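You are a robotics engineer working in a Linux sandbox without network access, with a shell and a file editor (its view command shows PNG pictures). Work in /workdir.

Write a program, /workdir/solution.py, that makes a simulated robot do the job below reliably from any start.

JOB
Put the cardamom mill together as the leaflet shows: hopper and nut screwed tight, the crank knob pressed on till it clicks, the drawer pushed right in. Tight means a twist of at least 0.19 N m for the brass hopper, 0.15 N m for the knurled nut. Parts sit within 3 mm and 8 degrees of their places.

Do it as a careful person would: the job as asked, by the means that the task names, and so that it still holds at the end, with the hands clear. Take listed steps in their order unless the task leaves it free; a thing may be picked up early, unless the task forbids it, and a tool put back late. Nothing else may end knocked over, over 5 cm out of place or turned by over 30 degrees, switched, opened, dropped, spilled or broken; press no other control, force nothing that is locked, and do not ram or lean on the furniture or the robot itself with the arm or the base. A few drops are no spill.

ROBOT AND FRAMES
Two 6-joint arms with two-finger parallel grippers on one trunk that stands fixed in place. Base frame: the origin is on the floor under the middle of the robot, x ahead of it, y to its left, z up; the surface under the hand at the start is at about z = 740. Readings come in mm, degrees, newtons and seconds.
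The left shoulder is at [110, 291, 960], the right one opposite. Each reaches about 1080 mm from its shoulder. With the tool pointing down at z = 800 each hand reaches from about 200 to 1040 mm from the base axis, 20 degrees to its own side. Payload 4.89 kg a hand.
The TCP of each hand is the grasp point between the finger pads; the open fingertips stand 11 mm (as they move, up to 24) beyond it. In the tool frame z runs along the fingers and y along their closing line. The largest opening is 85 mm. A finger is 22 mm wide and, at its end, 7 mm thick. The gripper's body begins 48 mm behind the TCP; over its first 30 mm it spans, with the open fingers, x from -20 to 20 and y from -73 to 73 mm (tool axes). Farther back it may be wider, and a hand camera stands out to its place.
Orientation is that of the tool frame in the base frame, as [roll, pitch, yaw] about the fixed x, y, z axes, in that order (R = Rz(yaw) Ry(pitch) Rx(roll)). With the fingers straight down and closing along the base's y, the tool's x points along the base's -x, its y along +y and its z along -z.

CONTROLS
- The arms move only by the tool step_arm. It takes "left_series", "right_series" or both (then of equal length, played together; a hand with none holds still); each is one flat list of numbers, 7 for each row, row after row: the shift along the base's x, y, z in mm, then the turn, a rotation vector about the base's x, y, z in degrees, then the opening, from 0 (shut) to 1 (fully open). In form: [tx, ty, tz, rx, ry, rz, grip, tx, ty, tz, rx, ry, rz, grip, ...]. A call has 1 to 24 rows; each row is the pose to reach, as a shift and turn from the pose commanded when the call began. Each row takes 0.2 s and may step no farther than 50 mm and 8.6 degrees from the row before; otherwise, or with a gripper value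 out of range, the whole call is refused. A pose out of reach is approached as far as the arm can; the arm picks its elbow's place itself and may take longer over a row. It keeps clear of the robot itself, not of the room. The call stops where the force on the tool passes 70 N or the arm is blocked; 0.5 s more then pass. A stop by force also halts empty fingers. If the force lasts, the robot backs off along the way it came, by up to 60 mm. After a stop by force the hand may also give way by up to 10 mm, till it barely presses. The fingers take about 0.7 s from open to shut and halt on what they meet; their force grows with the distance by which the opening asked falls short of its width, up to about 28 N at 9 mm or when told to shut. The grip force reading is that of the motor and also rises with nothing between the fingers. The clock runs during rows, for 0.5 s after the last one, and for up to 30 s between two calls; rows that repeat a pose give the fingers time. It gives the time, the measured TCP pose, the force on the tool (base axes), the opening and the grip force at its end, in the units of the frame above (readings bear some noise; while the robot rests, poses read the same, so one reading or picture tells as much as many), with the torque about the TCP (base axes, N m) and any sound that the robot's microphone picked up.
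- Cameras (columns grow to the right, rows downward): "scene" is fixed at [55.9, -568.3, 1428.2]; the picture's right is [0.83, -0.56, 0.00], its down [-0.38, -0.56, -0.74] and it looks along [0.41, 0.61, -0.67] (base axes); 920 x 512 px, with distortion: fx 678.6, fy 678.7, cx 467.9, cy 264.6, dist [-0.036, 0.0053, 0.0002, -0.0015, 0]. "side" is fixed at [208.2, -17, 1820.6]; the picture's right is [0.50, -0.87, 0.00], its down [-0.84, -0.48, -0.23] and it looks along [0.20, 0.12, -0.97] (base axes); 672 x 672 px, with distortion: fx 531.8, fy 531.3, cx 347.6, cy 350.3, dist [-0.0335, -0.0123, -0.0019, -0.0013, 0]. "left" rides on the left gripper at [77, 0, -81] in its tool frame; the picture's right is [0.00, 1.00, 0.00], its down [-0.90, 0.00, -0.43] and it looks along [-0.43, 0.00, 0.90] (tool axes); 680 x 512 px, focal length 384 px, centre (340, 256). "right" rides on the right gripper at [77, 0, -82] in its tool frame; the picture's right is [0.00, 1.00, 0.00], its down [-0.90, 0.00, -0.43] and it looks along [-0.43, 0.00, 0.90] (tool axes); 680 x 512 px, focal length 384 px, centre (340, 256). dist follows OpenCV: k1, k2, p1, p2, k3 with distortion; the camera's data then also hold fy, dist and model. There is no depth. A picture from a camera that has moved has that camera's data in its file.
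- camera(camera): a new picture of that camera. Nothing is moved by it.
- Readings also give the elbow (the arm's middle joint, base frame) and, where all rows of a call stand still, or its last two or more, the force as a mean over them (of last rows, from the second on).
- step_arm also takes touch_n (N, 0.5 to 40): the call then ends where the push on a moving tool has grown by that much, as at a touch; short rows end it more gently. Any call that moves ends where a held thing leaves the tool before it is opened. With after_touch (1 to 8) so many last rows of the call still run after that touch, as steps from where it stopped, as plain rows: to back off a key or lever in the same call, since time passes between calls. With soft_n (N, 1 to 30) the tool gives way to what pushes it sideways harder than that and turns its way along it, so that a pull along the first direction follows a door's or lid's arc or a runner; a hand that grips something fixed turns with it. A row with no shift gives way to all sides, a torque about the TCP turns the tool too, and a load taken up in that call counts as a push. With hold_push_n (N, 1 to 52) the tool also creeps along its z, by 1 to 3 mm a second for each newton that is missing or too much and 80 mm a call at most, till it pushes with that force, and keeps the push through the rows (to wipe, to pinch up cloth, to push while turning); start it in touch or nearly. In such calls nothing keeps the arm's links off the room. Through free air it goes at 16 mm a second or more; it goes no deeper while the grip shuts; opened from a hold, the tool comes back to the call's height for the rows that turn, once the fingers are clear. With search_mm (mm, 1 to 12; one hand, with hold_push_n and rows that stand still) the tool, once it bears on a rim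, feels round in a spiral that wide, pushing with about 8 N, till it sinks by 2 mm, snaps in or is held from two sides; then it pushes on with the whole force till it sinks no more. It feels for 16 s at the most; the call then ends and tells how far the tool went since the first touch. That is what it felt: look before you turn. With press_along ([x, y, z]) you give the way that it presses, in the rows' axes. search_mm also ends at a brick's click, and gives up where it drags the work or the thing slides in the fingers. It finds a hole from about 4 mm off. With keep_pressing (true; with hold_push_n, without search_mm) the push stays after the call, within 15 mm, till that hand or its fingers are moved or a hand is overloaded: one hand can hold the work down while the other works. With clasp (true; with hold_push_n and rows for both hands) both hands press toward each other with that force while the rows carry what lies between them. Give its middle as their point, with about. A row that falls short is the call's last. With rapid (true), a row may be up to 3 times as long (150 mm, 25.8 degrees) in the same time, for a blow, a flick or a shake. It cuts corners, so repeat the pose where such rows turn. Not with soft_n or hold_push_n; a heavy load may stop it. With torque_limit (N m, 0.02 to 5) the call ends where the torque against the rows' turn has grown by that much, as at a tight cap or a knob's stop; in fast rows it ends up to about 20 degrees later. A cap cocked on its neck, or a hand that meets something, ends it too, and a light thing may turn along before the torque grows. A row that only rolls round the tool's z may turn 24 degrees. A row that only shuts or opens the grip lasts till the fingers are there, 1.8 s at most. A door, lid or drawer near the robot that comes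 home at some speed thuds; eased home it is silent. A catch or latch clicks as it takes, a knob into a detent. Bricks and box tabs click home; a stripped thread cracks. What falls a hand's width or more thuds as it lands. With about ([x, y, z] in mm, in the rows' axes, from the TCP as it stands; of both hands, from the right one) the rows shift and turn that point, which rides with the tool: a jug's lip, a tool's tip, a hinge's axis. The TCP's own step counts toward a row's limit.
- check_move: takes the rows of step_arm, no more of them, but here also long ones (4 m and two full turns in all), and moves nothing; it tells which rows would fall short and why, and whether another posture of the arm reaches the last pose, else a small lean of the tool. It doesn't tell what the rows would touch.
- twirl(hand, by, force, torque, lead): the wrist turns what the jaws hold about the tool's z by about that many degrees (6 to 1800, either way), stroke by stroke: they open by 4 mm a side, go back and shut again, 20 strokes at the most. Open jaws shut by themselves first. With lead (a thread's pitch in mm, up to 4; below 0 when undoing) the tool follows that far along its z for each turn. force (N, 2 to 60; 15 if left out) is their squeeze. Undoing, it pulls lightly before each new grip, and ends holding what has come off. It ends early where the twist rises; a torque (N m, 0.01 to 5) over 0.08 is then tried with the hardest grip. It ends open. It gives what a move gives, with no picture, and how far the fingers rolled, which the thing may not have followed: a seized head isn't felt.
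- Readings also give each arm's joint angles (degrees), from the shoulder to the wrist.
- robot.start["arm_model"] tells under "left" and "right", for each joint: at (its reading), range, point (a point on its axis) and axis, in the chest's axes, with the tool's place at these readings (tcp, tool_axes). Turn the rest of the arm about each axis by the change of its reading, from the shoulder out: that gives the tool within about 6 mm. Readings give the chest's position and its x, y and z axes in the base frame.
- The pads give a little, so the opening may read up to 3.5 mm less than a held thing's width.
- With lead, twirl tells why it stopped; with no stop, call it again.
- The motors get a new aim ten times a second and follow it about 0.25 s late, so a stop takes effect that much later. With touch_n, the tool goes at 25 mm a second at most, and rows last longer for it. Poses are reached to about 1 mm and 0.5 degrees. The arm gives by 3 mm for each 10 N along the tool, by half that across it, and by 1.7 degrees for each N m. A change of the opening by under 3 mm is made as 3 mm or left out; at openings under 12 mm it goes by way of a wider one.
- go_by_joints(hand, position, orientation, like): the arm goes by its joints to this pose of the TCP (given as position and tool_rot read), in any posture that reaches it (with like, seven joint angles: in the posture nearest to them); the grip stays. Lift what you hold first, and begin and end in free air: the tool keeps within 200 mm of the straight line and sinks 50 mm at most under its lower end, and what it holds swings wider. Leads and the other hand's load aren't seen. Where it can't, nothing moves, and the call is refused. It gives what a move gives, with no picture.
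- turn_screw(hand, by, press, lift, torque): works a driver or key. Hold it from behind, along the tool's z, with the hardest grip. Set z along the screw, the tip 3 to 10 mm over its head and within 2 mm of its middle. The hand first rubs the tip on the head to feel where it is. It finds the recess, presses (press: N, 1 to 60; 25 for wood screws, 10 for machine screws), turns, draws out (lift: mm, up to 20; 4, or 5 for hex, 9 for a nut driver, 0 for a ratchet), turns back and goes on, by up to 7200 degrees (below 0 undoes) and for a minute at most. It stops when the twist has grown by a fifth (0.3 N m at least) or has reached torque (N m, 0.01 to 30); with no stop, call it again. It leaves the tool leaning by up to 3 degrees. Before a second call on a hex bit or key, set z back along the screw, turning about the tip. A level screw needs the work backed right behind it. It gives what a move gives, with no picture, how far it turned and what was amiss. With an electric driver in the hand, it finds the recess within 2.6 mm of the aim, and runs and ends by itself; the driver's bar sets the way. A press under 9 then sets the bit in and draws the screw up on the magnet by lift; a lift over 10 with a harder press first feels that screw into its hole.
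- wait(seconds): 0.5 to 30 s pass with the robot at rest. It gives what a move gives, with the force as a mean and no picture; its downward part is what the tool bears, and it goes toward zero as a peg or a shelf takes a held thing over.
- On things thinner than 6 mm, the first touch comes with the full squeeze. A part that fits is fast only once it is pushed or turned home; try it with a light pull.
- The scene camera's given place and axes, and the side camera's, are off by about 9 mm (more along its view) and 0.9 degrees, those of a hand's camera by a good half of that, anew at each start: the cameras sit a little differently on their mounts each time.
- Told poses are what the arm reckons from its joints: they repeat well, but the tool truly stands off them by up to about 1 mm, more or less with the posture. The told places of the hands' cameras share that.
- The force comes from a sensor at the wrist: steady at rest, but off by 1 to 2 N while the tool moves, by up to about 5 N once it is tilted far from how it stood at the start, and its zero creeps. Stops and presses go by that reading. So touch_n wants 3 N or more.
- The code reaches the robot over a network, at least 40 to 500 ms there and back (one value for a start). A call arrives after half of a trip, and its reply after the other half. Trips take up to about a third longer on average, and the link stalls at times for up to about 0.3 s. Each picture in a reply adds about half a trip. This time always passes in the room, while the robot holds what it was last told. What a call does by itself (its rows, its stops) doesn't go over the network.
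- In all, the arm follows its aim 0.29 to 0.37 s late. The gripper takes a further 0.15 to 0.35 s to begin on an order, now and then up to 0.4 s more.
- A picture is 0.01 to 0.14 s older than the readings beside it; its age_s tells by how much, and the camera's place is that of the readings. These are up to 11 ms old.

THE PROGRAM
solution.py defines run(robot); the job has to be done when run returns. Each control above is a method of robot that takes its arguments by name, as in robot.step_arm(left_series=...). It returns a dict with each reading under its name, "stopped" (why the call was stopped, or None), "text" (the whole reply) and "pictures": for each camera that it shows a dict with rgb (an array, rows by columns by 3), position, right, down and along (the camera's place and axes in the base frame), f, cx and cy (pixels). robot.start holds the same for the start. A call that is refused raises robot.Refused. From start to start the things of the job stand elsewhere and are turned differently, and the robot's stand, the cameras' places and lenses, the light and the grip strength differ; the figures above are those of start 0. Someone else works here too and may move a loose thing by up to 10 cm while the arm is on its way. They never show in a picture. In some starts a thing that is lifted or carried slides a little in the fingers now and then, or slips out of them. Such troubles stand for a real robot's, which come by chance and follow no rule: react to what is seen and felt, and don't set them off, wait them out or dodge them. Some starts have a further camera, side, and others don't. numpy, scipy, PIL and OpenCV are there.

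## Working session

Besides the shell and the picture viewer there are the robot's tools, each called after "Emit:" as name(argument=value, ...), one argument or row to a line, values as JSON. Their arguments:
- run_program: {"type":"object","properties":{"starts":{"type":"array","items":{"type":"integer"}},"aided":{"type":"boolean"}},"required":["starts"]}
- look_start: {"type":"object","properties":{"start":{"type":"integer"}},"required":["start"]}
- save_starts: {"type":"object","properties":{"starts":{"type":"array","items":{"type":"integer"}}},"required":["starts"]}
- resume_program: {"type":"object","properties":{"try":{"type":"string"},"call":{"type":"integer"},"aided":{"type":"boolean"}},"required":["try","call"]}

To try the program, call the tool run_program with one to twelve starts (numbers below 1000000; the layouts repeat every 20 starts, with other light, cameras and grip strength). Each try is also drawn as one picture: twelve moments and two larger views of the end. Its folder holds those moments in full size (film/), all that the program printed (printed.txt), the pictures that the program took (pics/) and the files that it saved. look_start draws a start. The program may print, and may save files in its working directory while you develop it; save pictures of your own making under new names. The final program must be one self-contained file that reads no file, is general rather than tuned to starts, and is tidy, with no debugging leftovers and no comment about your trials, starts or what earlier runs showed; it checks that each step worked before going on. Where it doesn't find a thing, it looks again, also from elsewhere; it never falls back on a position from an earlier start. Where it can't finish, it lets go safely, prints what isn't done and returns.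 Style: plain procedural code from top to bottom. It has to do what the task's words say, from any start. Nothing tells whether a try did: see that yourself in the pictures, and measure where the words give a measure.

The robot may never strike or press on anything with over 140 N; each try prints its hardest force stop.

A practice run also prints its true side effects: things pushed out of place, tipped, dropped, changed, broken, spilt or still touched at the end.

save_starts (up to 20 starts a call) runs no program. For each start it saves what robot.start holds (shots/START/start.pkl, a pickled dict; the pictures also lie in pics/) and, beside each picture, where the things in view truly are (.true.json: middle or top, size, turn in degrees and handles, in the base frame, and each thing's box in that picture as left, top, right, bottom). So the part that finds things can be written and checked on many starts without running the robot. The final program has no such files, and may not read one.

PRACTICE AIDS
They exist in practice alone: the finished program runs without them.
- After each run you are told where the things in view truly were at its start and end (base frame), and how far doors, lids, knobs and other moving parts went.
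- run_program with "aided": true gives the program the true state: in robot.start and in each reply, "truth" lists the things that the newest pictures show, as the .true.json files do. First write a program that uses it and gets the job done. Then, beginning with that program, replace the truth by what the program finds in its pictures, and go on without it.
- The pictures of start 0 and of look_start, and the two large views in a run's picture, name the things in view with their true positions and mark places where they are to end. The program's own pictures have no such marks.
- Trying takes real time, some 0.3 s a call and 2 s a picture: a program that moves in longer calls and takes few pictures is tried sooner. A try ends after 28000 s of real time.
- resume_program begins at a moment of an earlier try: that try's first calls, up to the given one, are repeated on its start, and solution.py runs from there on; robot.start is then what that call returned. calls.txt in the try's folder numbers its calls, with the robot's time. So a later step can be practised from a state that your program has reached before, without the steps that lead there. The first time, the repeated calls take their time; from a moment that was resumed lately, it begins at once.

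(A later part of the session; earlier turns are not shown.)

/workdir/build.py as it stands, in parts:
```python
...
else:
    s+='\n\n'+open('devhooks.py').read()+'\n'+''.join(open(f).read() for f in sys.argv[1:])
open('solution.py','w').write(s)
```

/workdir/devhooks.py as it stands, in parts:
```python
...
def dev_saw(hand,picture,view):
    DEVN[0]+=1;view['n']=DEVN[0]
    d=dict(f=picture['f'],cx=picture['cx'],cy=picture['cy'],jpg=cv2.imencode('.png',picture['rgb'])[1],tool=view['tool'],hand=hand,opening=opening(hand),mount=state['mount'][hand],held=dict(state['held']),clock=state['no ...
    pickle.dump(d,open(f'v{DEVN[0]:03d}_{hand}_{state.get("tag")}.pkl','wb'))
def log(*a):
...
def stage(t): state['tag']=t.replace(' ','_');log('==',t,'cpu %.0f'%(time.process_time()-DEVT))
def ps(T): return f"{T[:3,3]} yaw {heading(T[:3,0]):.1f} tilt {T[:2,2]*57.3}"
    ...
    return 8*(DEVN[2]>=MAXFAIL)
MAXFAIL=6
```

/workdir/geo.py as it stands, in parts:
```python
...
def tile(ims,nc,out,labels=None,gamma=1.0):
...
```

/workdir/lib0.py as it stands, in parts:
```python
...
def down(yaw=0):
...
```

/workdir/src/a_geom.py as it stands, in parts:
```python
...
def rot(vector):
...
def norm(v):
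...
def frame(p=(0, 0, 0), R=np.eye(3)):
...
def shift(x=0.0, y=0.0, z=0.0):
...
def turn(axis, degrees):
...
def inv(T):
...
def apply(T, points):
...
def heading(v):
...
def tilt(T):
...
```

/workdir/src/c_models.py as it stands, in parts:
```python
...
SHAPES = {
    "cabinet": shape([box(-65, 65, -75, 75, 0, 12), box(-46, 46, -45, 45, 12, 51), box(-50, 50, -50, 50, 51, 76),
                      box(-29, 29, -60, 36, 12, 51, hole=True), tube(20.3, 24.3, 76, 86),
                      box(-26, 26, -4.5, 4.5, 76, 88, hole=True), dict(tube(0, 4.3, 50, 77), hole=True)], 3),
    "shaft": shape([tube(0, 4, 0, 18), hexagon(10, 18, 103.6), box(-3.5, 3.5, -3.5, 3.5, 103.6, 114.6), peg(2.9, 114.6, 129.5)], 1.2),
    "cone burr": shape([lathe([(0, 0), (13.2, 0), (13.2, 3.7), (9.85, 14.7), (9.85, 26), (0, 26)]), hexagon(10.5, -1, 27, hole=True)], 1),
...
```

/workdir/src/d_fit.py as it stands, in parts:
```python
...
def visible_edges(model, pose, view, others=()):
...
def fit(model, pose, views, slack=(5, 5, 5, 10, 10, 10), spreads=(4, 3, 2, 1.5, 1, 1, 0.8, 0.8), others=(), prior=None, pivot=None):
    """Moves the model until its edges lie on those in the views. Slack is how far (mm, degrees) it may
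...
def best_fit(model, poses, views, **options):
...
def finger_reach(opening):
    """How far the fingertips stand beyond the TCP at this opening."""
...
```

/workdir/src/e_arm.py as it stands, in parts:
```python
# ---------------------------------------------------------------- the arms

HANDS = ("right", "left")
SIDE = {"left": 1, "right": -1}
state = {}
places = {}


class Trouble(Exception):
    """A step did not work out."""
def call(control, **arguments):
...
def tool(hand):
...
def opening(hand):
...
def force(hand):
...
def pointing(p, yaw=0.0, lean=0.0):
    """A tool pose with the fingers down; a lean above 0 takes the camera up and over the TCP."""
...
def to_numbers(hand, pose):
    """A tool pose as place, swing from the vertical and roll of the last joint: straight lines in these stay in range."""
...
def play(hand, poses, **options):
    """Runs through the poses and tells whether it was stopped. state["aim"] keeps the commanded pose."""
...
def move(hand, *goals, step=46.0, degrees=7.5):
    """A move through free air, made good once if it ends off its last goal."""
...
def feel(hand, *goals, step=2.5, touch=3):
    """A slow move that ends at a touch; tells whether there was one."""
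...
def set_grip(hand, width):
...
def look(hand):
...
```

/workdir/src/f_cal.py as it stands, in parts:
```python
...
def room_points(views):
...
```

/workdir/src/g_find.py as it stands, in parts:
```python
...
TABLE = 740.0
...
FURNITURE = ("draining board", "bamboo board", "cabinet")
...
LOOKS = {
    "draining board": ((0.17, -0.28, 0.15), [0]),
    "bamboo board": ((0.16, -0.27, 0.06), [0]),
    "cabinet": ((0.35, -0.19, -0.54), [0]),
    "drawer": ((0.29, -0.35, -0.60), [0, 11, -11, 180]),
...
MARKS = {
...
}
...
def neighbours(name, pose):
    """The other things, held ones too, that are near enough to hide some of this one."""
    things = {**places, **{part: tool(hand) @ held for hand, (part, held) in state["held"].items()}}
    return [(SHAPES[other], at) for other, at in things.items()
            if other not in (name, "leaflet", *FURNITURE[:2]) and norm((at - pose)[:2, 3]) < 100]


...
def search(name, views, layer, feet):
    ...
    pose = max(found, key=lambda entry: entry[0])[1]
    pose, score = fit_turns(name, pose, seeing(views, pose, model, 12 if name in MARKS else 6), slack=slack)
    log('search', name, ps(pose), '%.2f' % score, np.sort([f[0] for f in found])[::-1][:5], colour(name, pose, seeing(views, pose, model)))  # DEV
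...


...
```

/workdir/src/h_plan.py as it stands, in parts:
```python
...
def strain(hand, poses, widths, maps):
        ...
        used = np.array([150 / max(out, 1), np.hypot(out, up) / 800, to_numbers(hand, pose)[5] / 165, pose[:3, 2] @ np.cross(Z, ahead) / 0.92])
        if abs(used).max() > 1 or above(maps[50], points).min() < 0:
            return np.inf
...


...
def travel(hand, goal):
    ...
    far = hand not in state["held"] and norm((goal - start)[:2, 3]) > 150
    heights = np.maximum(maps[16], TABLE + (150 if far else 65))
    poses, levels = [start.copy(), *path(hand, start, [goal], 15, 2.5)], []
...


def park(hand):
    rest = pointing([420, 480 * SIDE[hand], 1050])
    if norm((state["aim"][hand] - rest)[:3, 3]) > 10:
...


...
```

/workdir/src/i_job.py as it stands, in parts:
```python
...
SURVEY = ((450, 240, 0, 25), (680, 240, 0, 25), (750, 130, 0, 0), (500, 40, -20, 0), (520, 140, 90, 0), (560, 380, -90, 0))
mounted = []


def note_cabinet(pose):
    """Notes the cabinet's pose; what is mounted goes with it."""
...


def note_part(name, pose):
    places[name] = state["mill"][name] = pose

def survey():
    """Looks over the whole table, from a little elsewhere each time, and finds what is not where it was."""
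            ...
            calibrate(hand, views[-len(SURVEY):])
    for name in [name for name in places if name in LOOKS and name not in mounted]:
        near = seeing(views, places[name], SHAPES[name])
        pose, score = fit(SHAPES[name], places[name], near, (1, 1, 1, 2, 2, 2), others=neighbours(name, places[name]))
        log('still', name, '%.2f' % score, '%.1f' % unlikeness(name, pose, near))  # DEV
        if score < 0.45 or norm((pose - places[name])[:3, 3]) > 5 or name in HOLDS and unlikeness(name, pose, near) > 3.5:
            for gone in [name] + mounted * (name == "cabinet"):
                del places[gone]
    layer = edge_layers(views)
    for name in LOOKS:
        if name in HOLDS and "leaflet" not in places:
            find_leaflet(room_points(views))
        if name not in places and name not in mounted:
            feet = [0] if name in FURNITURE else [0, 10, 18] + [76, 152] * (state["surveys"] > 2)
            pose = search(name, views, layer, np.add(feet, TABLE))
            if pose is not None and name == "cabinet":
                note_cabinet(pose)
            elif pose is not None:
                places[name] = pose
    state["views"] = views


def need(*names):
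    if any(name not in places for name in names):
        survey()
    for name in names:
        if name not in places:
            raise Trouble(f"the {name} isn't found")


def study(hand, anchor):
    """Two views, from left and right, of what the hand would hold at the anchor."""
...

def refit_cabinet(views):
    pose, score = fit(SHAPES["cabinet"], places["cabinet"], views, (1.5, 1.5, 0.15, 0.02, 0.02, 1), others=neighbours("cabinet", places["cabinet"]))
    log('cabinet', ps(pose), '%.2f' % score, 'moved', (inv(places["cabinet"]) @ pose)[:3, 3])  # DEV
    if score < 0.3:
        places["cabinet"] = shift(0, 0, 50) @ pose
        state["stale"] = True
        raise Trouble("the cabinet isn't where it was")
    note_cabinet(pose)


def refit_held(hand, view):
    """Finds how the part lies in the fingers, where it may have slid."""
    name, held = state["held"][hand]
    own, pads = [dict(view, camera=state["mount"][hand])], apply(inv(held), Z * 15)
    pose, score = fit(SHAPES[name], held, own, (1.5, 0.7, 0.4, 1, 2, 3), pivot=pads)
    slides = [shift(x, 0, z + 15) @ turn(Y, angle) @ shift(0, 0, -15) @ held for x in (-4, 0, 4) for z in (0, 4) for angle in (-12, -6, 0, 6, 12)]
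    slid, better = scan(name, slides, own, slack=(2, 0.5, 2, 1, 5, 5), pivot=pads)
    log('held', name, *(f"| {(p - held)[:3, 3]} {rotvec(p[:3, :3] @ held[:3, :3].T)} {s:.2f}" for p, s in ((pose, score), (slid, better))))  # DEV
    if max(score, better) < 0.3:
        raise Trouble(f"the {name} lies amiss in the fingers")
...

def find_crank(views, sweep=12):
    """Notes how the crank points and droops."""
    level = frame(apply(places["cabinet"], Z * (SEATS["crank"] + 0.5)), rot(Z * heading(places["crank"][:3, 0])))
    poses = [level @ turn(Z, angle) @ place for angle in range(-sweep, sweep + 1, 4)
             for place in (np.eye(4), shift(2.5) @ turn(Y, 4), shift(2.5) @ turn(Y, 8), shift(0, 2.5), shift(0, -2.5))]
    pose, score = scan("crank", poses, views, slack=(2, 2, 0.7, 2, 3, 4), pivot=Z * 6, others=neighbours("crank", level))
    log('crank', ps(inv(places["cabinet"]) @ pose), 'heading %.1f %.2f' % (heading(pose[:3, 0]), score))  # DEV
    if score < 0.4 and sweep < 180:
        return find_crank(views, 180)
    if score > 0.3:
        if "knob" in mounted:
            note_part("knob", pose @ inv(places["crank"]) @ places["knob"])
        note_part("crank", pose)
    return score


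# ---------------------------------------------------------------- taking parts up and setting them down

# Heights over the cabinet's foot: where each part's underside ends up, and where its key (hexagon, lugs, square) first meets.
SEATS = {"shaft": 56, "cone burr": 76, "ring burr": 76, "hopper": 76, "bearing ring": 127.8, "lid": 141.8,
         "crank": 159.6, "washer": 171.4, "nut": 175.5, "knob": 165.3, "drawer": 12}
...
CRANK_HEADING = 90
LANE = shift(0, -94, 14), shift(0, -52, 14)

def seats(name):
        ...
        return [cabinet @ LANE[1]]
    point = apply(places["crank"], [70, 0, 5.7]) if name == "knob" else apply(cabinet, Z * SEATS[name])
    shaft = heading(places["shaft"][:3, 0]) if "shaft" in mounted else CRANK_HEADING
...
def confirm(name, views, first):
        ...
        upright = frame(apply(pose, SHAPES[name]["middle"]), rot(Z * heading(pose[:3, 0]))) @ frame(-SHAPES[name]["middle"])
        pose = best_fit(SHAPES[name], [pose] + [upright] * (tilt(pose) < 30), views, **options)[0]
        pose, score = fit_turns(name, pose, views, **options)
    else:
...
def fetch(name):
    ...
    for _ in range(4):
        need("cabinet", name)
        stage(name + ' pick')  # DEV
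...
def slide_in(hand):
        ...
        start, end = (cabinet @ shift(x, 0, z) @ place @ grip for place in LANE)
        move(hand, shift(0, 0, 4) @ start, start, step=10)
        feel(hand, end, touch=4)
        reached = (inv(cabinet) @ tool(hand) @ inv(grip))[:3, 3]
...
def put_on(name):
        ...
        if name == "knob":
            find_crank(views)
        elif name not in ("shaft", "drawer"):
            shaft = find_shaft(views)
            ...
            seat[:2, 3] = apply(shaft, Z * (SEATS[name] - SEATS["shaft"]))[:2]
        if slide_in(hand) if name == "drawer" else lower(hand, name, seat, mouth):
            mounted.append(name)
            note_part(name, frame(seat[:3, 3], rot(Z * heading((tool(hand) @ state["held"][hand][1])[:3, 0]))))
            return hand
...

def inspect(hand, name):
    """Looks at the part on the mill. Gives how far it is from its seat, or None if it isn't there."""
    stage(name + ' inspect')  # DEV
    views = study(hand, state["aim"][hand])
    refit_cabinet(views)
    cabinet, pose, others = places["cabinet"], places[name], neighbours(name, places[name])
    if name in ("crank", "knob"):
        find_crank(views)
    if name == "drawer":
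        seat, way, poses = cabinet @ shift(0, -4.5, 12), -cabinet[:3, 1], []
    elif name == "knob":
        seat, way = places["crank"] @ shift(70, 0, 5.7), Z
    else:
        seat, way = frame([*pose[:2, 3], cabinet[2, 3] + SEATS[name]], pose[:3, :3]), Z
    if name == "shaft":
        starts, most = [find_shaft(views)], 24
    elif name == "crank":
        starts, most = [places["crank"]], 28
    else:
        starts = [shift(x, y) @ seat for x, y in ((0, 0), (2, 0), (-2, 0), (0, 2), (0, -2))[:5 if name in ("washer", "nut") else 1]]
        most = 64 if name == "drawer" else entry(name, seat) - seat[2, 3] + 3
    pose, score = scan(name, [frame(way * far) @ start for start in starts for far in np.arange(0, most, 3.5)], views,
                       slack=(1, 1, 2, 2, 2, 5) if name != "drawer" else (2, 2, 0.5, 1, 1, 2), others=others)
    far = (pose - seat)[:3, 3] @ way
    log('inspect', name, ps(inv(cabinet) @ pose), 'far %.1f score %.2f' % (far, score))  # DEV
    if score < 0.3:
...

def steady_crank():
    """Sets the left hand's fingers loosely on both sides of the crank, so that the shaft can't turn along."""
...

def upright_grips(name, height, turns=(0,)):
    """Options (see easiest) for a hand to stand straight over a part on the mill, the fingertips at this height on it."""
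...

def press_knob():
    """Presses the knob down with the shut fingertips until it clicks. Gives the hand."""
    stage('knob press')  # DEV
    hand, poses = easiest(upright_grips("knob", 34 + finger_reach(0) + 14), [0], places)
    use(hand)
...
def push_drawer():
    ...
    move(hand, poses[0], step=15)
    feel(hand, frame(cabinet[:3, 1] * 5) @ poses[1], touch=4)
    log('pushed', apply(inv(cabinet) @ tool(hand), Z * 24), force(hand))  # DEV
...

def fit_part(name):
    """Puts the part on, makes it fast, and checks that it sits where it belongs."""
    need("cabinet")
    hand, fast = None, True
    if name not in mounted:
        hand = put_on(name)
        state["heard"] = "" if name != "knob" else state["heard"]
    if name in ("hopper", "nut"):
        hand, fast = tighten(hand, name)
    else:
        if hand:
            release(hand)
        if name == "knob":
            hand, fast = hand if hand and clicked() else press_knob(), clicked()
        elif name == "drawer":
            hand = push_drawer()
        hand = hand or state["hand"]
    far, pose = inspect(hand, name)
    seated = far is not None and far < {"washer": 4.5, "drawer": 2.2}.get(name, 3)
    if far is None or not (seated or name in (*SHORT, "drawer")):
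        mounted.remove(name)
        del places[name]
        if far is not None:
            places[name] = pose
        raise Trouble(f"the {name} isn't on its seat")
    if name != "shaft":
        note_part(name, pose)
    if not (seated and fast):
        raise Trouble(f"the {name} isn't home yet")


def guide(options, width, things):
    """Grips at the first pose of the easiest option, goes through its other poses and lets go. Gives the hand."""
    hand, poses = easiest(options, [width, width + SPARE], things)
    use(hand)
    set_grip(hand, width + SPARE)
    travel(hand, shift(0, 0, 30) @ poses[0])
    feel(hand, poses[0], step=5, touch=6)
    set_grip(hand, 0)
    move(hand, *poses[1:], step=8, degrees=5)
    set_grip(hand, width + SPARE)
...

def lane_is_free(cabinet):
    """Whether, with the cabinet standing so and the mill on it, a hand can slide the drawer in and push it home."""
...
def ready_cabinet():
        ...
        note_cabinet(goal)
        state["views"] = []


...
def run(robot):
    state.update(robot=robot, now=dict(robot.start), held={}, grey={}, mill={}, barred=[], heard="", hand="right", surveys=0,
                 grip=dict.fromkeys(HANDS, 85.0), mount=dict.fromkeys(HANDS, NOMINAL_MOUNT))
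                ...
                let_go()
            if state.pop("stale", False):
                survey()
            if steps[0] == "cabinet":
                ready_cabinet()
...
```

View /tmp/o.png

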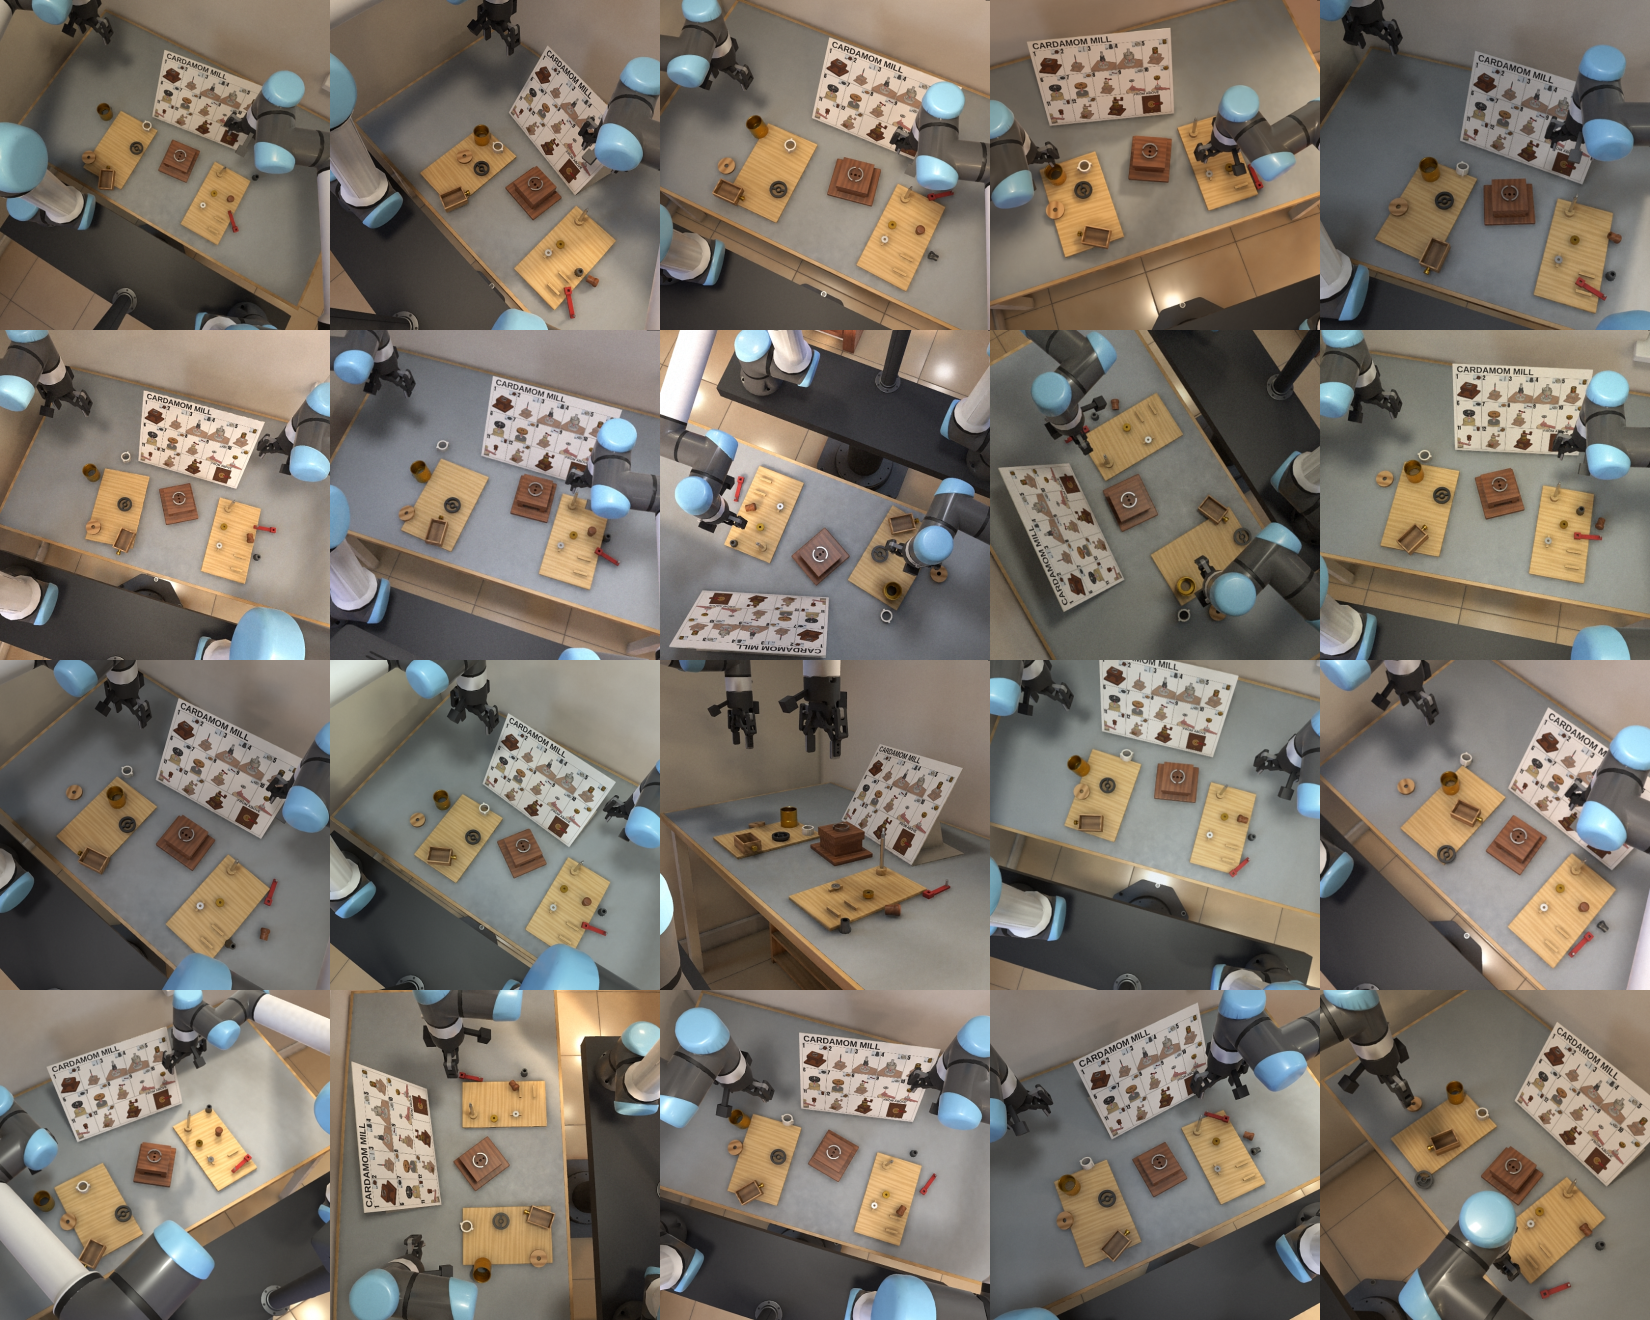

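```bash
cd /workdir && python3 - <<'E'
import cv2,glob,json,numpy as np
from geo import tile
ims=[]
for i in (0,1,3,4,8,9,10,11,15,18):
    f=glob.glob(f'shots/{i}/pics/*side.png')[0];j=json.load(open(f[:-4]+'.json'))
    im=cv2.cvtColor(cv2.imread(f),cv2.COLOR_BGR2RGB)
    ys,xs=np.meshgrid(np.linspace(1200,-1200,600),np.linspace(1300,100,300))
    P=np.dstack([xs,ys,0*xs+740])-j['position']
    c=P@np.array([j['right'],j['down'],j['along']]).T
    f_=j.get('f') or j['fx']
    uv=(c[...,:2]/c[...,2:]*f_+[j['cx'],j['cy']]).astype(np.float32)
    o=cv2.remap(im,uv,None,cv2.INTER_LINEAR)
    for y in (-800,-600,600,800): cv2.line(o,(int((1200-y)/4),0),(int((1200-y)/4),300),(0,255,0),1)
    ims.append(o)
tile(ims,2,'/tmp/o.png')
E
```

```text
(no output)
```

View /tmp/o.png

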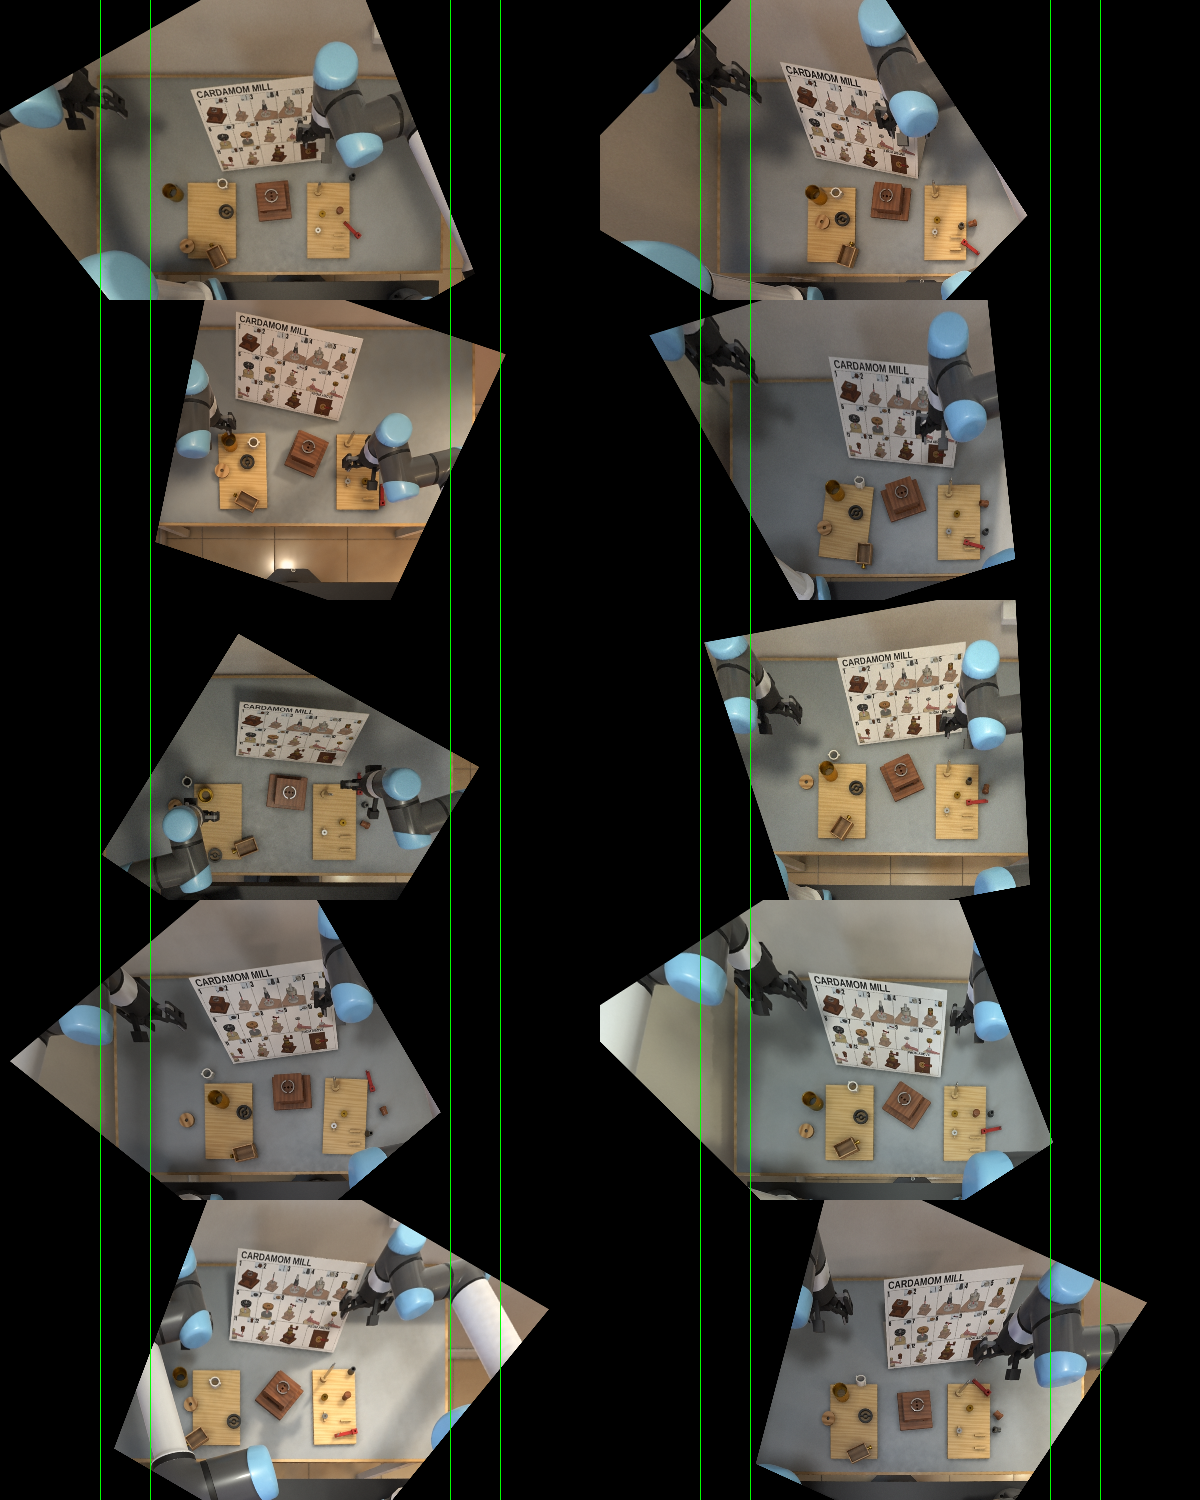

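```bash
cd /workdir && cp -r src src_027 && python3 - <<'E'
def sub(p,old,new,n=1):
    s=open(p).read()
    assert s.count(old)>=1,(p,old)
    assert n!=1 or s.count(old)==1,(p,old,s.count(old))
    open(p,'w').write(s.replace(old,new))
def between(p,a,b,new):
    s=open(p).read();i=s.index(a);j=s.index(b,i+1)
    open(p,'w').write(s[:i]+new+s[j:])
E_,G,H,J='src/e_arm.py','src/g_find.py','src/h_plan.py','src/i_job.py'
sub(E_,'state = {}\nplaces = {}\n','state = {}\nplaces = {}   # the pose of each thing that has been found\nmounted = {}  # the parts on the mill, with their poses in the cabinet\'s frame\n')
sub(G,'''    things = {**places, **{part: tool(hand) @ held for hand, (part, held) in state["held"].items()}}
''','''    things = {**places, **{part: tool(hand) @ held for hand, (part, held) in state["held"].items()}}
    if name == "cabinet":
        things.update({part: pose @ at for part, at in mounted.items()})
''')
sub(G,'''seeing(views, pose, model, 12 if name in MARKS else 6), slack=slack)''','''seeing(views, pose, model, 12 if name in MARKS else 6), slack=slack, others=neighbours(name, pose))''')
sub(H,'''        if abs(used).max() > 1 or above(maps[50], points).min() < 0:''','''        if abs(used).max() > 1 or above(maps[50], points).min() < 0 or abs(points[:, 1]).max() > state["breadth"]:''')
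sub(H,'''TABLE + (150 if far else 65))''','''TABLE + (215 if state["doubt"] else 150 if far else 65))''')
sub(H,'''[420, 480 * SIDE[hand], 1050]''','''[470, 480 * SIDE[hand], 1200]''')
between(J,'mounted = []','def survey','''

def note(name, pose):
    """Notes a thing's pose. What is mounted goes with the cabinet."""
    places[name] = pose
    if name in mounted:
        mounted[name] = inv(places["cabinet"]) @ pose
    if name == "cabinet":
        places.update({part: pose @ at for part, at in mounted.items()})


''')
between(J,'    for name in [name for name in places if name in LOOKS','def study','''    for name in [name for name in places if name in LOOKS and name not in mounted]:
        near = seeing(views, places[name], SHAPES[name])
        pose, score = fit(SHAPES[name], places[name], near, (1, 1, 1, 2, 2, 2), others=neighbours(name, places[name]))
        log('still', name, '%.2f' % score, '%.1f' % unlikeness(name, pose, near))  # DEV
        if score < 0.45 or norm((pose - places[name])[:3, 3]) > 3 or name in HOLDS and unlikeness(name, pose, near) > 3.5:
            for gone in [name, *mounted] if name == "cabinet" else [name]:
                del places[gone]
    layer = edge_layers(views)
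    for name in LOOKS:
        if name in HOLDS and "leaflet" not in places:
            find_leaflet(room_points(views))
        if name not in places and name not in mounted:
            feet = [0] if name in FURNITURE else [0, 10, 18] + [76, 152] * (state["surveys"] > 2)
            pose = search(name, views, layer, np.add(feet, TABLE))
            if pose is not None:
                note(name, pose)
    breadth = max([600] + [abs(places[name][1, 3]) + 390 for name in FURNITURE if name in places])
    state.update(views=views, doubt="cabinet" not in places, breadth=breadth)


def need(name):
    """Makes sure that it is known where the cabinet and this thing are."""
    if state["doubt"] or name not in places:
        survey()
    if state["doubt"] or name not in places:
        raise Trouble(f"the {'cabinet' if state['doubt'] else name} isn't found")


''')
between(J,'def refit_cabinet','def refit_held','''def refit_cabinet(views):
    """Follows the cabinet, which may have slid or turned a little, if the views show it."""
    pose = places["cabinet"]
    options = dict(slack=(1.5, 1.5, 0.15, 0.02, 0.02, 1), others=neighbours("cabinet", pose))
    if sum(len(visible_edges(SHAPES["cabinet"], pose, view, options["others"])[0]) for view in views) < 50:
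        log('cabinet out of sight')  # DEV
        return
    best = fit(SHAPES["cabinet"], pose, views, **options)
    if best[1] < 0.55:
        poses = [pose @ shift(x, y) @ turn(Z, angle) for angle in range(-28, 12, 4) for x, y in 4 * np.array(SIDEWAYS)[:5, :2]]
        best = max(best, scan("cabinet", poses, views, **options), key=lambda result: result[1])
    log('cabinet', ps(best[0]), '%.2f' % best[1], 'moved', (inv(pose) @ best[0])[:3, 3])  # DEV
    if best[1] < 0.38:
        state["doubt"] = True
        raise Trouble("the cabinet isn't where it was")
    note("cabinet", best[0])


''')
between(J,'def find_crank','# ------','''def find_crank(views, sweep=12):
    """Notes how the crank points: drooping on the shaft, or, once the nut is on, leaning with it."""
    level = frame(apply(places["cabinet"], Z * (SEATS["crank"] + 0.3)), rot(Z * heading(places["crank"][:3, 0])))
    if "nut" in state["tight"]:
        droops, options = [np.eye(4), shift(2.5) @ turn(Y, 1.5)], dict(slack=(0.2, 0.2, 0.2, 0.5, 0.5, 4), pivot=Z * -94)
    else:
        droops = [np.eye(4), shift(2.5) @ turn(Y, 4), shift(2.5) @ turn(Y, 8), shift(0, 2.5), shift(0, -2.5)]
        options = dict(slack=(2, 2, 0.7, 2, 3, 4), pivot=Z * 6)
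    poses = [level @ turn(Z, angle) @ droop for angle in range(-sweep, sweep + 1, 3) for droop in droops]
    pose, score = scan("crank", poses, views, others=neighbours("crank", level), **options)
    log('crank', ps(inv(places["cabinet"]) @ pose), 'heading %.1f %.2f' % (heading(pose[:3, 0]), score))  # DEV
    if score < 0.4 and sweep < 180:
        find_crank(views, 180)
    elif score > 0.3:
        note("crank", pose)
        if "knob" in mounted:
            note("knob", pose @ KNOB)


''')
sub(J,'''LANE = shift(0, -94, 14), shift(0, -52, 14)''','''KNOB = shift(70, 0, 5.7)
# The drawer in front of its opening, started in it, and right in.
LANE, SHUT = (shift(0, -94, 14), shift(0, -52, 14)), shift(0, -5.7, 12)''')
sub(J,'''apply(places["crank"], [70, 0, 5.7]) if name == "knob"''','''(places["crank"] @ KNOB)[:3, 3] if name == "knob"''')
sub(J,'note_part(','note(',0)
sub(J,'note_cabinet(','note("cabinet", ',0)
sub(J,'''        pose = best_fit(SHAPES[name], [pose] + [upright] * (tilt(pose) < 30), views, **options)[0]
''','''        pose = scan(name, [shift(4 * x, 4 * y) @ start for start in [pose] + [upright] * (tilt(pose) < 30) for x, y, _ in SIDEWAYS], views, **options)[0]
''')
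sub(J,'need("cabinet", name)','need(name)')
sub(J,'''        move(hand, shift(0, 0, 4) @ start, start, step=10)
        feel(hand, end, touch=4)''','''        move(hand, shift(0, 0, 4) @ start, start, step=10)
        feel(hand, end, touch=7)''')
sub(J,'''            find_crank(views)
        elif name not in ("shaft", "drawer"):''','''            find_crank(views + state["views"])
        elif name not in ("shaft", "drawer"):''')
sub(J,'''            mounted.append(name)
''','''            mounted[name] = None
''')
between(J,'def inspect','def steady_crank','''def inspect(hand, name):
    """Looks at the part on the mill. Gives how far it is from its seat, or None if it isn't there, and its pose."""
    stage(name + ' inspect')  # DEV
    views = state["views"] = study(hand, state["aim"][hand])
    refit_cabinet(views)
    if name in ("crank", "nut", "knob"):
        find_crank(views)
    cabinet, pose = places["cabinet"], places[name]
    seat, way = frame([*pose[:2, 3], cabinet[2, 3] + SEATS[name]], pose[:3, :3]), Z
    starts, most, slack = [seat], entry(name, seat) - seat[2, 3] + 3, (1, 1, 2, 2, 2, 5)
    if name == "drawer":
        seat, way = cabinet @ SHUT, -cabinet[:3, 1]
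        starts, most, slack = [seat], 64, (2, 2, 0.5, 1, 1, 2)
    elif name == "shaft":
        starts = [find_shaft(views)]
    elif name in ("washer", "nut"):
        starts = [shift(2 * x, 2 * y) @ seat for x, y, _ in SIDEWAYS[:5]]
    poses = [frame(way * far) @ start for start in starts for far in np.arange(0, most, 3.5)]
    pose, score = scan(name, poses, views, slack=slack, others=neighbours(name, pose))
    far = (pose - seat)[:3, 3] @ way
    log('inspect', name, ps(inv(cabinet) @ pose), 'far %.1f score %.2f' % (far, score))  # DEV
    return far if score > 0.3 else None, pose


''')
between(J,'def upright_grips','def press_knob','''def upright_grips(point, turns=(0,)):
    """Options (see easiest) for a hand to stand straight over the point and to turn there."""
    return [[pointing(point, yaw + angle) for angle in turns] for yaw in range(0, 360, 20)]


def grip_on_mill(options, width, things, hands=HANDS):
    """Takes hold at the first pose of the easiest option. Gives the hand and that option."""
    hand, poses = easiest(options, [width, width + SPARE], things, hands)
    use(hand)
    set_grip(hand, width + SPARE)
    travel(hand, shift(0, 0, 40) @ poses[0])
    before = places["cabinet"]
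    refit_cabinet([look(hand)])
    poses = [places["cabinet"] @ inv(before) @ pose for pose in poses]
    if not feel(hand, poses[0], step=5, touch=7) or norm((tool(hand) - poses[0])[:3, 3]) < 3:
        set_grip(hand, 0)
    log('grip on mill', hand, opening(hand), (inv(poses[0]) @ tool(hand))[:3, 3], force(hand))  # DEV
    if abs(opening(hand) - width) > 5:
        set_grip(hand, width + SPARE)
        state["doubt"] = True
        raise Trouble("the grip on the mill failed")
    return hand, poses


def tighten(hand, name):
    """Screws the hopper or the nut down. If no hand holds it, one takes it. Gives that hand."""
    stage(name + ' tighten')  # DEV
    width, _, heights, _ = HOLDS[name][0]
    if hand:
        axis = frame((tool(hand) @ state["held"].pop(hand)[1])[:3, 3])
    else:
        options = upright_grips(apply(places[name], Z * (heights[0] + finger_reach(width))), (0, -80, -160))
        hand = grip_on_mill(options, width, all_but(name), HANDS if name == "hopper" else ["right"])[0]
        axis = frame(tool(hand)[:3, 3])
    if name == "nut":
        steady_crank()
    start = state["aim"][hand]
    angles = np.arange(7.5, np.clip(to_numbers(hand, start)[5] + 100, 16, 181), 7.5)
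    play(hand, [axis @ turn(Z, -angle) @ inv(axis) @ start for angle in angles], hold_push_n=5, torque_limit=0.12)
    squeeze, torque, lead = (30, 0.27, 4) if name == "hopper" else (20, 0.24, 1)
    for _ in range(2 if name == "hopper" else 6):
        upright = pointing([*axis[:2, 3], tool(hand)[2, 3]], heading(-tool(hand)[:3, 0]))
        if norm((upright - tool(hand))[:3, 3]) > 1.2 or tilt(tool(hand)) < 178.5:
            set_grip(hand, width + 8)
            move(hand, upright)
        stopped = call("twirl", hand=hand, by=720, force=squeeze, torque=torque, lead=lead)["stopped"]
        state["aim"][hand], state["grip"][hand] = tool(hand), opening(hand)
        log('twirl', (inv(places["cabinet"]) @ tool(hand))[:3, 3], to_numbers(hand, tool(hand))[3:], stopped, state["now"]["text"].splitlines()[-3:-1])  # DEV
        if stopped:
            break
    if "torque" in (stopped or ""):
        state["tight"].add(name)
    set_grip(hand, width + SPARE)
    if name == "nut":
        set_grip("left", 45)
        move("left", state["aim"]["left"] @ BACK)
        park("left")
    return hand


''')
sub(J,'''upright_grips("knob", 34 + finger_reach(0) + 14)''','''upright_grips(apply(places["knob"], Z * (48 + finger_reach(0))))''')
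sub(J,'''feel(hand, frame(cabinet[:3, 1] * 5) @ poses[1], touch=4)''','''feel(hand, poses[1], touch=7)''')
sub(J,'''note("drawer", cabinet @ shift(0, -4.5, 12))''','''note("drawer", cabinet @ SHUT)''')
between(J,'def fit_part','def lane_is_free','''def fit_part(name):
    """Puts the part on, makes it fast, and checks that it sits where it belongs."""
    need("cabinet")
    hand = put_on(name) if name not in mounted else None
    if name in ("hopper", "nut"):
        hand = tighten(hand, name)
    elif hand:
        release(hand)
    if name == "knob" and not clicked():
        hand = press_knob()
    elif name == "drawer":
        hand = push_drawer()
    far, pose = inspect(hand or state["hand"], name)
    seated = far is not None and far < {"washer": 4.5, "drawer": 2.2}.get(name, 3)
    if far is None or not (seated or name in (*SHORT, "drawer")):
        del mounted[name], places[name]
        if far is not None:
            places[name] = pose
        raise Trouble(f"the {name} isn't on its seat")
    if name != "shaft":
        note(name, pose)
    if not seated or name in SHORT and not (clicked() if name == "knob" else name in state["tight"]):
        raise Trouble(f"the {name} isn't home yet")


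def guide(options, width, things):
    """Takes hold at the first pose of the easiest option, goes through its other poses and lets go. Gives the hand."""
    hand, poses = grip_on_mill(options, width, things)
    move(hand, *poses[-1:] if len(poses) < 2 else poses[1:], step=8, degrees=5)
    set_grip(hand, width + SPARE)
    return hand


def point_crank():
    """Turns the crank by its nut to point as the leaflet shows, and trues it up by its knob."""
    stage('crank turn')  # DEV
    need("cabinet")
    for allowed in (1.2, 1.6, 2, 2.5):
        cabinet = places["cabinet"]
        home = cabinet @ shift(0, 0, SEATS["crank"])
        angle, miss = -heading(mounted["knob"][:3, 3]), (places["knob"] - home @ KNOB)[:2, 3]
        log('crank off by %.1f' % angle, miss)  # DEV
        if norm(miss) < allowed:
            return
        if norm(miss) > 7:
            point = apply(cabinet, Z * (SEATS["nut"] + 5 + finger_reach(25.6)))
            hand = guide(upright_grips(point, (0, angle / 2, angle)), 25.6, all_but("nut"))
        else:
            point = apply(home @ KNOB, Z * (20 + finger_reach(28)))
            hand = guide([[pointing(point, heading(miss) + side)] for side in (90, -90)], 28, all_but("knob"))
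        note("crank", places["cabinet"] @ inv(cabinet) @ home)
        note("knob", places["crank"] @ KNOB)
        inspect_knob = inspect(hand, "knob")
        if inspect_knob[0] is not None:
            note("knob", inspect_knob[1])


''')
sub(J,'''        if slide_in(hand) if name''','''        state["heard"] = ""
        if slide_in(hand) if name''')
sub(J,'''held={}, grey={}, mill={}, barred=[], heard="", hand="right", surveys=0,''','''held={}, grey={}, barred=[], tight=set(), heard="", hand="right", surveys=0, doubt=True,''')
sub(J,'''            if state.pop("stale", False):
                survey()
''','')
sub(J,'''        state["views"] = []
''','''        state["views"] = []
''')
s=open('dev.py').read().replace("mill={},","tight=set(),doubt=False,breadth=600,");open('dev.py','w').write(s)
s=open('devhooks.py').read().replace("mounted=list(mounted)","mounted=dict(mounted)").replace("MAXFAIL=6","MAXFAIL=8");open('devhooks.py','w').write(s)
E
sed -n '/^def point_crank/,$p' src/i_job.py; grep -n "SIDEWAYS =\|^TWISTS" src/i_job.py; cat t9.py
```

```text
def point_crank():
    """Turns the crank by its nut to point as the leaflet shows, and trues it up by its knob."""
    stage('crank turn')  # DEV
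    need("cabinet")
    for allowed in (1.2, 1.6, 2, 2.5):
        cabinet = places["cabinet"]
        home = cabinet @ shift(0, 0, SEATS["crank"])
        angle, miss = -heading(mounted["knob"][:3, 3]), (places["knob"] - home @ KNOB)[:2, 3]
        log('crank off by %.1f' % angle, miss)  # DEV
        if norm(miss) < allowed:
            return
        if norm(miss) > 7:
            point = apply(cabinet, Z * (SEATS["nut"] + 5 + finger_reach(25.6)))
            hand = guide(upright_grips(point, (0, angle / 2, angle)), 25.6, all_but("nut"))
        else:
            point = apply(home @ KNOB, Z * (20 + finger_reach(28)))
            hand = guide([[pointing(point, heading(miss) + side)] for side in (90, -90)], 28, all_but("knob"))
        note("crank", places["cabinet"] @ inv(cabinet) @ home)
        note("knob", places["crank"] @ KNOB)
        inspect_knob = inspect(hand, "knob")
        if inspect_knob[0] is not None:
            note("knob", inspect_knob[1])


def lane_is_free(cabinet):
    """Whether, with the cabinet standing so and the mill on it, a hand can slide the drawer in and push it home."""
    things, start = {**all_but(*HOLDS), "cabinet": cabinet, "hopper": cabinet @ shift(0, 0, 94)}, cabinet @ LANE[0]
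    slides = [[start @ grip["pose"], cabinet @ LANE[1] @ grip["pose"]] for grip in grips("drawer", start, 40, 1)]
    return (above(room(all_but(*HOLDS, "cabinet"))[2], apply(start, SHAPES["drawer"]["corners"])).min() > 1
            and easiest(slides, [56], things)[0] and easiest(pushes(cabinet, 52), [0], things)[0])


def place_for_cabinet():
    """The least change of the cabinet's pose that leaves the drawer a way in; None if it needs none, or none helps."""
    cabinet, heights = places["cabinet"], room(all_but("cabinet"))[8]
    if lane_is_free(cabinet):
        return None
    for back, angle in sorted(itertools.product((0, 20, 40), range(-96, 97, 12)), key=lambda change: change[0] + change[1] ** 2 / 12)[1:]:
        steps = [cabinet @ shift(0, back * part) @ turn(Z, angle * part) for part in (0.3, 0.65, 1)]
        if min(above(heights, apply(step, SHAPES["cabinet"]["corners"])).min() for step in steps) > -3:
            if lane_is_free(steps[-1]) and lane_is_free(steps[-1] @ shift(0, -4)):
                return steps[-1]
    return None


def ready_cabinet():
    """Finds the cabinet and its front, and shifts it a little if the drawer would have no way in."""
    for _ in range(3):
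        need("cabinet")
        stage('cabinet')  # DEV
        views = []
        for front in (places["cabinet"], places["cabinet"] @ turn(Z, 180)):
            options = [[pointing(apply(front, [0, -out, up]), heading(front[:3, 1]) + angle)]
                       for out, up in ((110, 150), (60, 170), (0, 200)) for angle in (0, -25, 25)]
            hand, poses = easiest(options, [85], places)
            if hand:
                use(hand)
                set_grip(hand, 85)
                travel(hand, poses[0])
                views.append(look(hand))
        refit_cabinet(views)
        cabinet = fit_turns("cabinet", places["cabinet"], views + state["views"], slack=(1, 1, 1, 0.02, 0.02, 1))[0]
        cabinet = fit(SHAPES["cabinet"], cabinet, views, (1, 1, 1, 0.02, 0.02, 1))[0]
        log('cabinet', ps(cabinet))  # DEV
        note("cabinet", cabinet)
        goal = place_for_cabinet()
        if goal is None:
            return
        log('shift cabinet by', ps(inv(cabinet) @ goal))  # DEV
        collar = [pointing(Z * (78 + finger_reach(48.6)), yaw) for yaw in (0, 180, 30, 210, -30, 150)]
        guide([[cabinet @ grip, shift(0, 0, 4) @ cabinet @ grip, shift(0, 0, 4) @ goal @ grip, goal @ grip] for grip in collar],
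              48.6, all_but("cabinet"))
        note("cabinet", goal)
        state["views"] = []


# ---------------------------------------------------------------- the job

def run(robot):
    state.update(robot=robot, now=dict(robot.start), held={}, grey={}, barred=[], tight=set(), heard="", hand="right", surveys=0, doubt=True,
                 grip=dict.fromkeys(HANDS, 85.0), mount=dict.fromkeys(HANDS, NOMINAL_MOUNT))
    state["aim"] = {hand: tool(hand) for hand in HANDS}
    steps = ["cabinet", *list(SEATS)[:-1], "crank's direction", "drawer"]
    steps = dev_steps(steps)  # DEV
    failures = 0
    while steps and failures < 8:
        try:
            if failures:
                let_go()
            if steps[0] == "cabinet":
                ready_cabinet()
            elif steps[0] in SEATS:
                fit_part(steps[0])
            else:
                point_crank()
            steps, failures = steps[1:], 0
            dev_done(steps)  # DEV
        except (Trouble, robot.Refused) as trouble:
            print(f"{steps[0]}: {trouble}")
            log('TROUBLE', steps[0], trouble)  # DEV
            failures += 1
            failures += dev_fail()  # DEV
    for _ in range(3):
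        try:
            let_go()
            break
        except (Trouble, robot.Refused) as trouble:
            print(f"letting go: {trouble}")
    print("Not done: " + ", ".join(steps) if steps else "The mill is put together.")
303:SIDEWAYS = [(0, 0, 0), (1, 0, 0), (-1, 0, 0), (0, 1, 0), (0, -1, 0), (1, 1, 0), (-1, -1, 0), (1, -1, 0), (-1, 1, 0)]
304:TWISTS = [(0, 0, 0), (0, 0, 5), (0, 0, -5), *SIDEWAYS[1:5], (0, 0, 10), (0, 0, -10), (0, 0, 16), (0, 0, -16), (0, 0, 23), (0, 0, -23), (0, 0, 30)]
from dev import *
import sys
QUIET[0]=1
for i in map(int,sys.argv[1:]):
    t0=time.time();P,SHAPES['leaflet'],_,_=pickle.load(open(f'places{i}.pkl','rb'));places.clear();places.update(P);mounted.clear()
    C=places['cabinet'];G=place_for_cabinet();out=f'{i}: '
    if G is not None: out+='SHIFT '+ps(inv(C)@G)[:30];C=places['cabinet']=G
    for n in SEATS:
        try:
            for k in range(3):
                hand,g,goal,direct=choose_route(n);state['hand']=hand;grip=g['pose']
                a,b=to_numbers(hand,places[n]@grip),to_numbers(hand,goal@grip)
                out+=f" | {n[:4]} {hand[0]}{'' if direct else ' STAGE'} {norm(a[3:5]):.0f}/{norm(b[3:5]):.0f}"+(f" c{g['cost']}" if g['cost']>.3 else '')
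                if direct:
                    d=fall(n,goal@grip,g['width'],room(all_but(n)))
                    if d>3: out+=f' f{d:.0f}'
                places[n]=goal
                if direct: break
        except Trouble as e: out+=f' | {e}';places[n]=seats(n)[0]
        mounted.append(n)
        if n=='knob':
            A=C@turn(Z,heading(C[:3,0])-heading(places['crank'][:3,0]))@inv(C)
            crank=places['crank'];poses=[pointing(apply(crank, [62, 0, 4]), heading(crank[:3, 0]), lean) @ shift(0, 0, -23) for lean in (60, 52,45)]
            out+=' fork '+''.join('+' if easiest([[pose, pose @ BACK]], [45], all_but("crank","knob"), ["left"])[0] else '-' for pose in poses)
            for m in('crank','knob'): places[m]=A@places[m]
    h,p=easiest(pushes(C,52),[0],all_but('drawer'));out+=f" push {h} {norm(to_numbers(h,p[0])[3:5]) if h else -1:.0f}"
    print(out,'%.0fs'%(time.time()-t0),flush=True)
```

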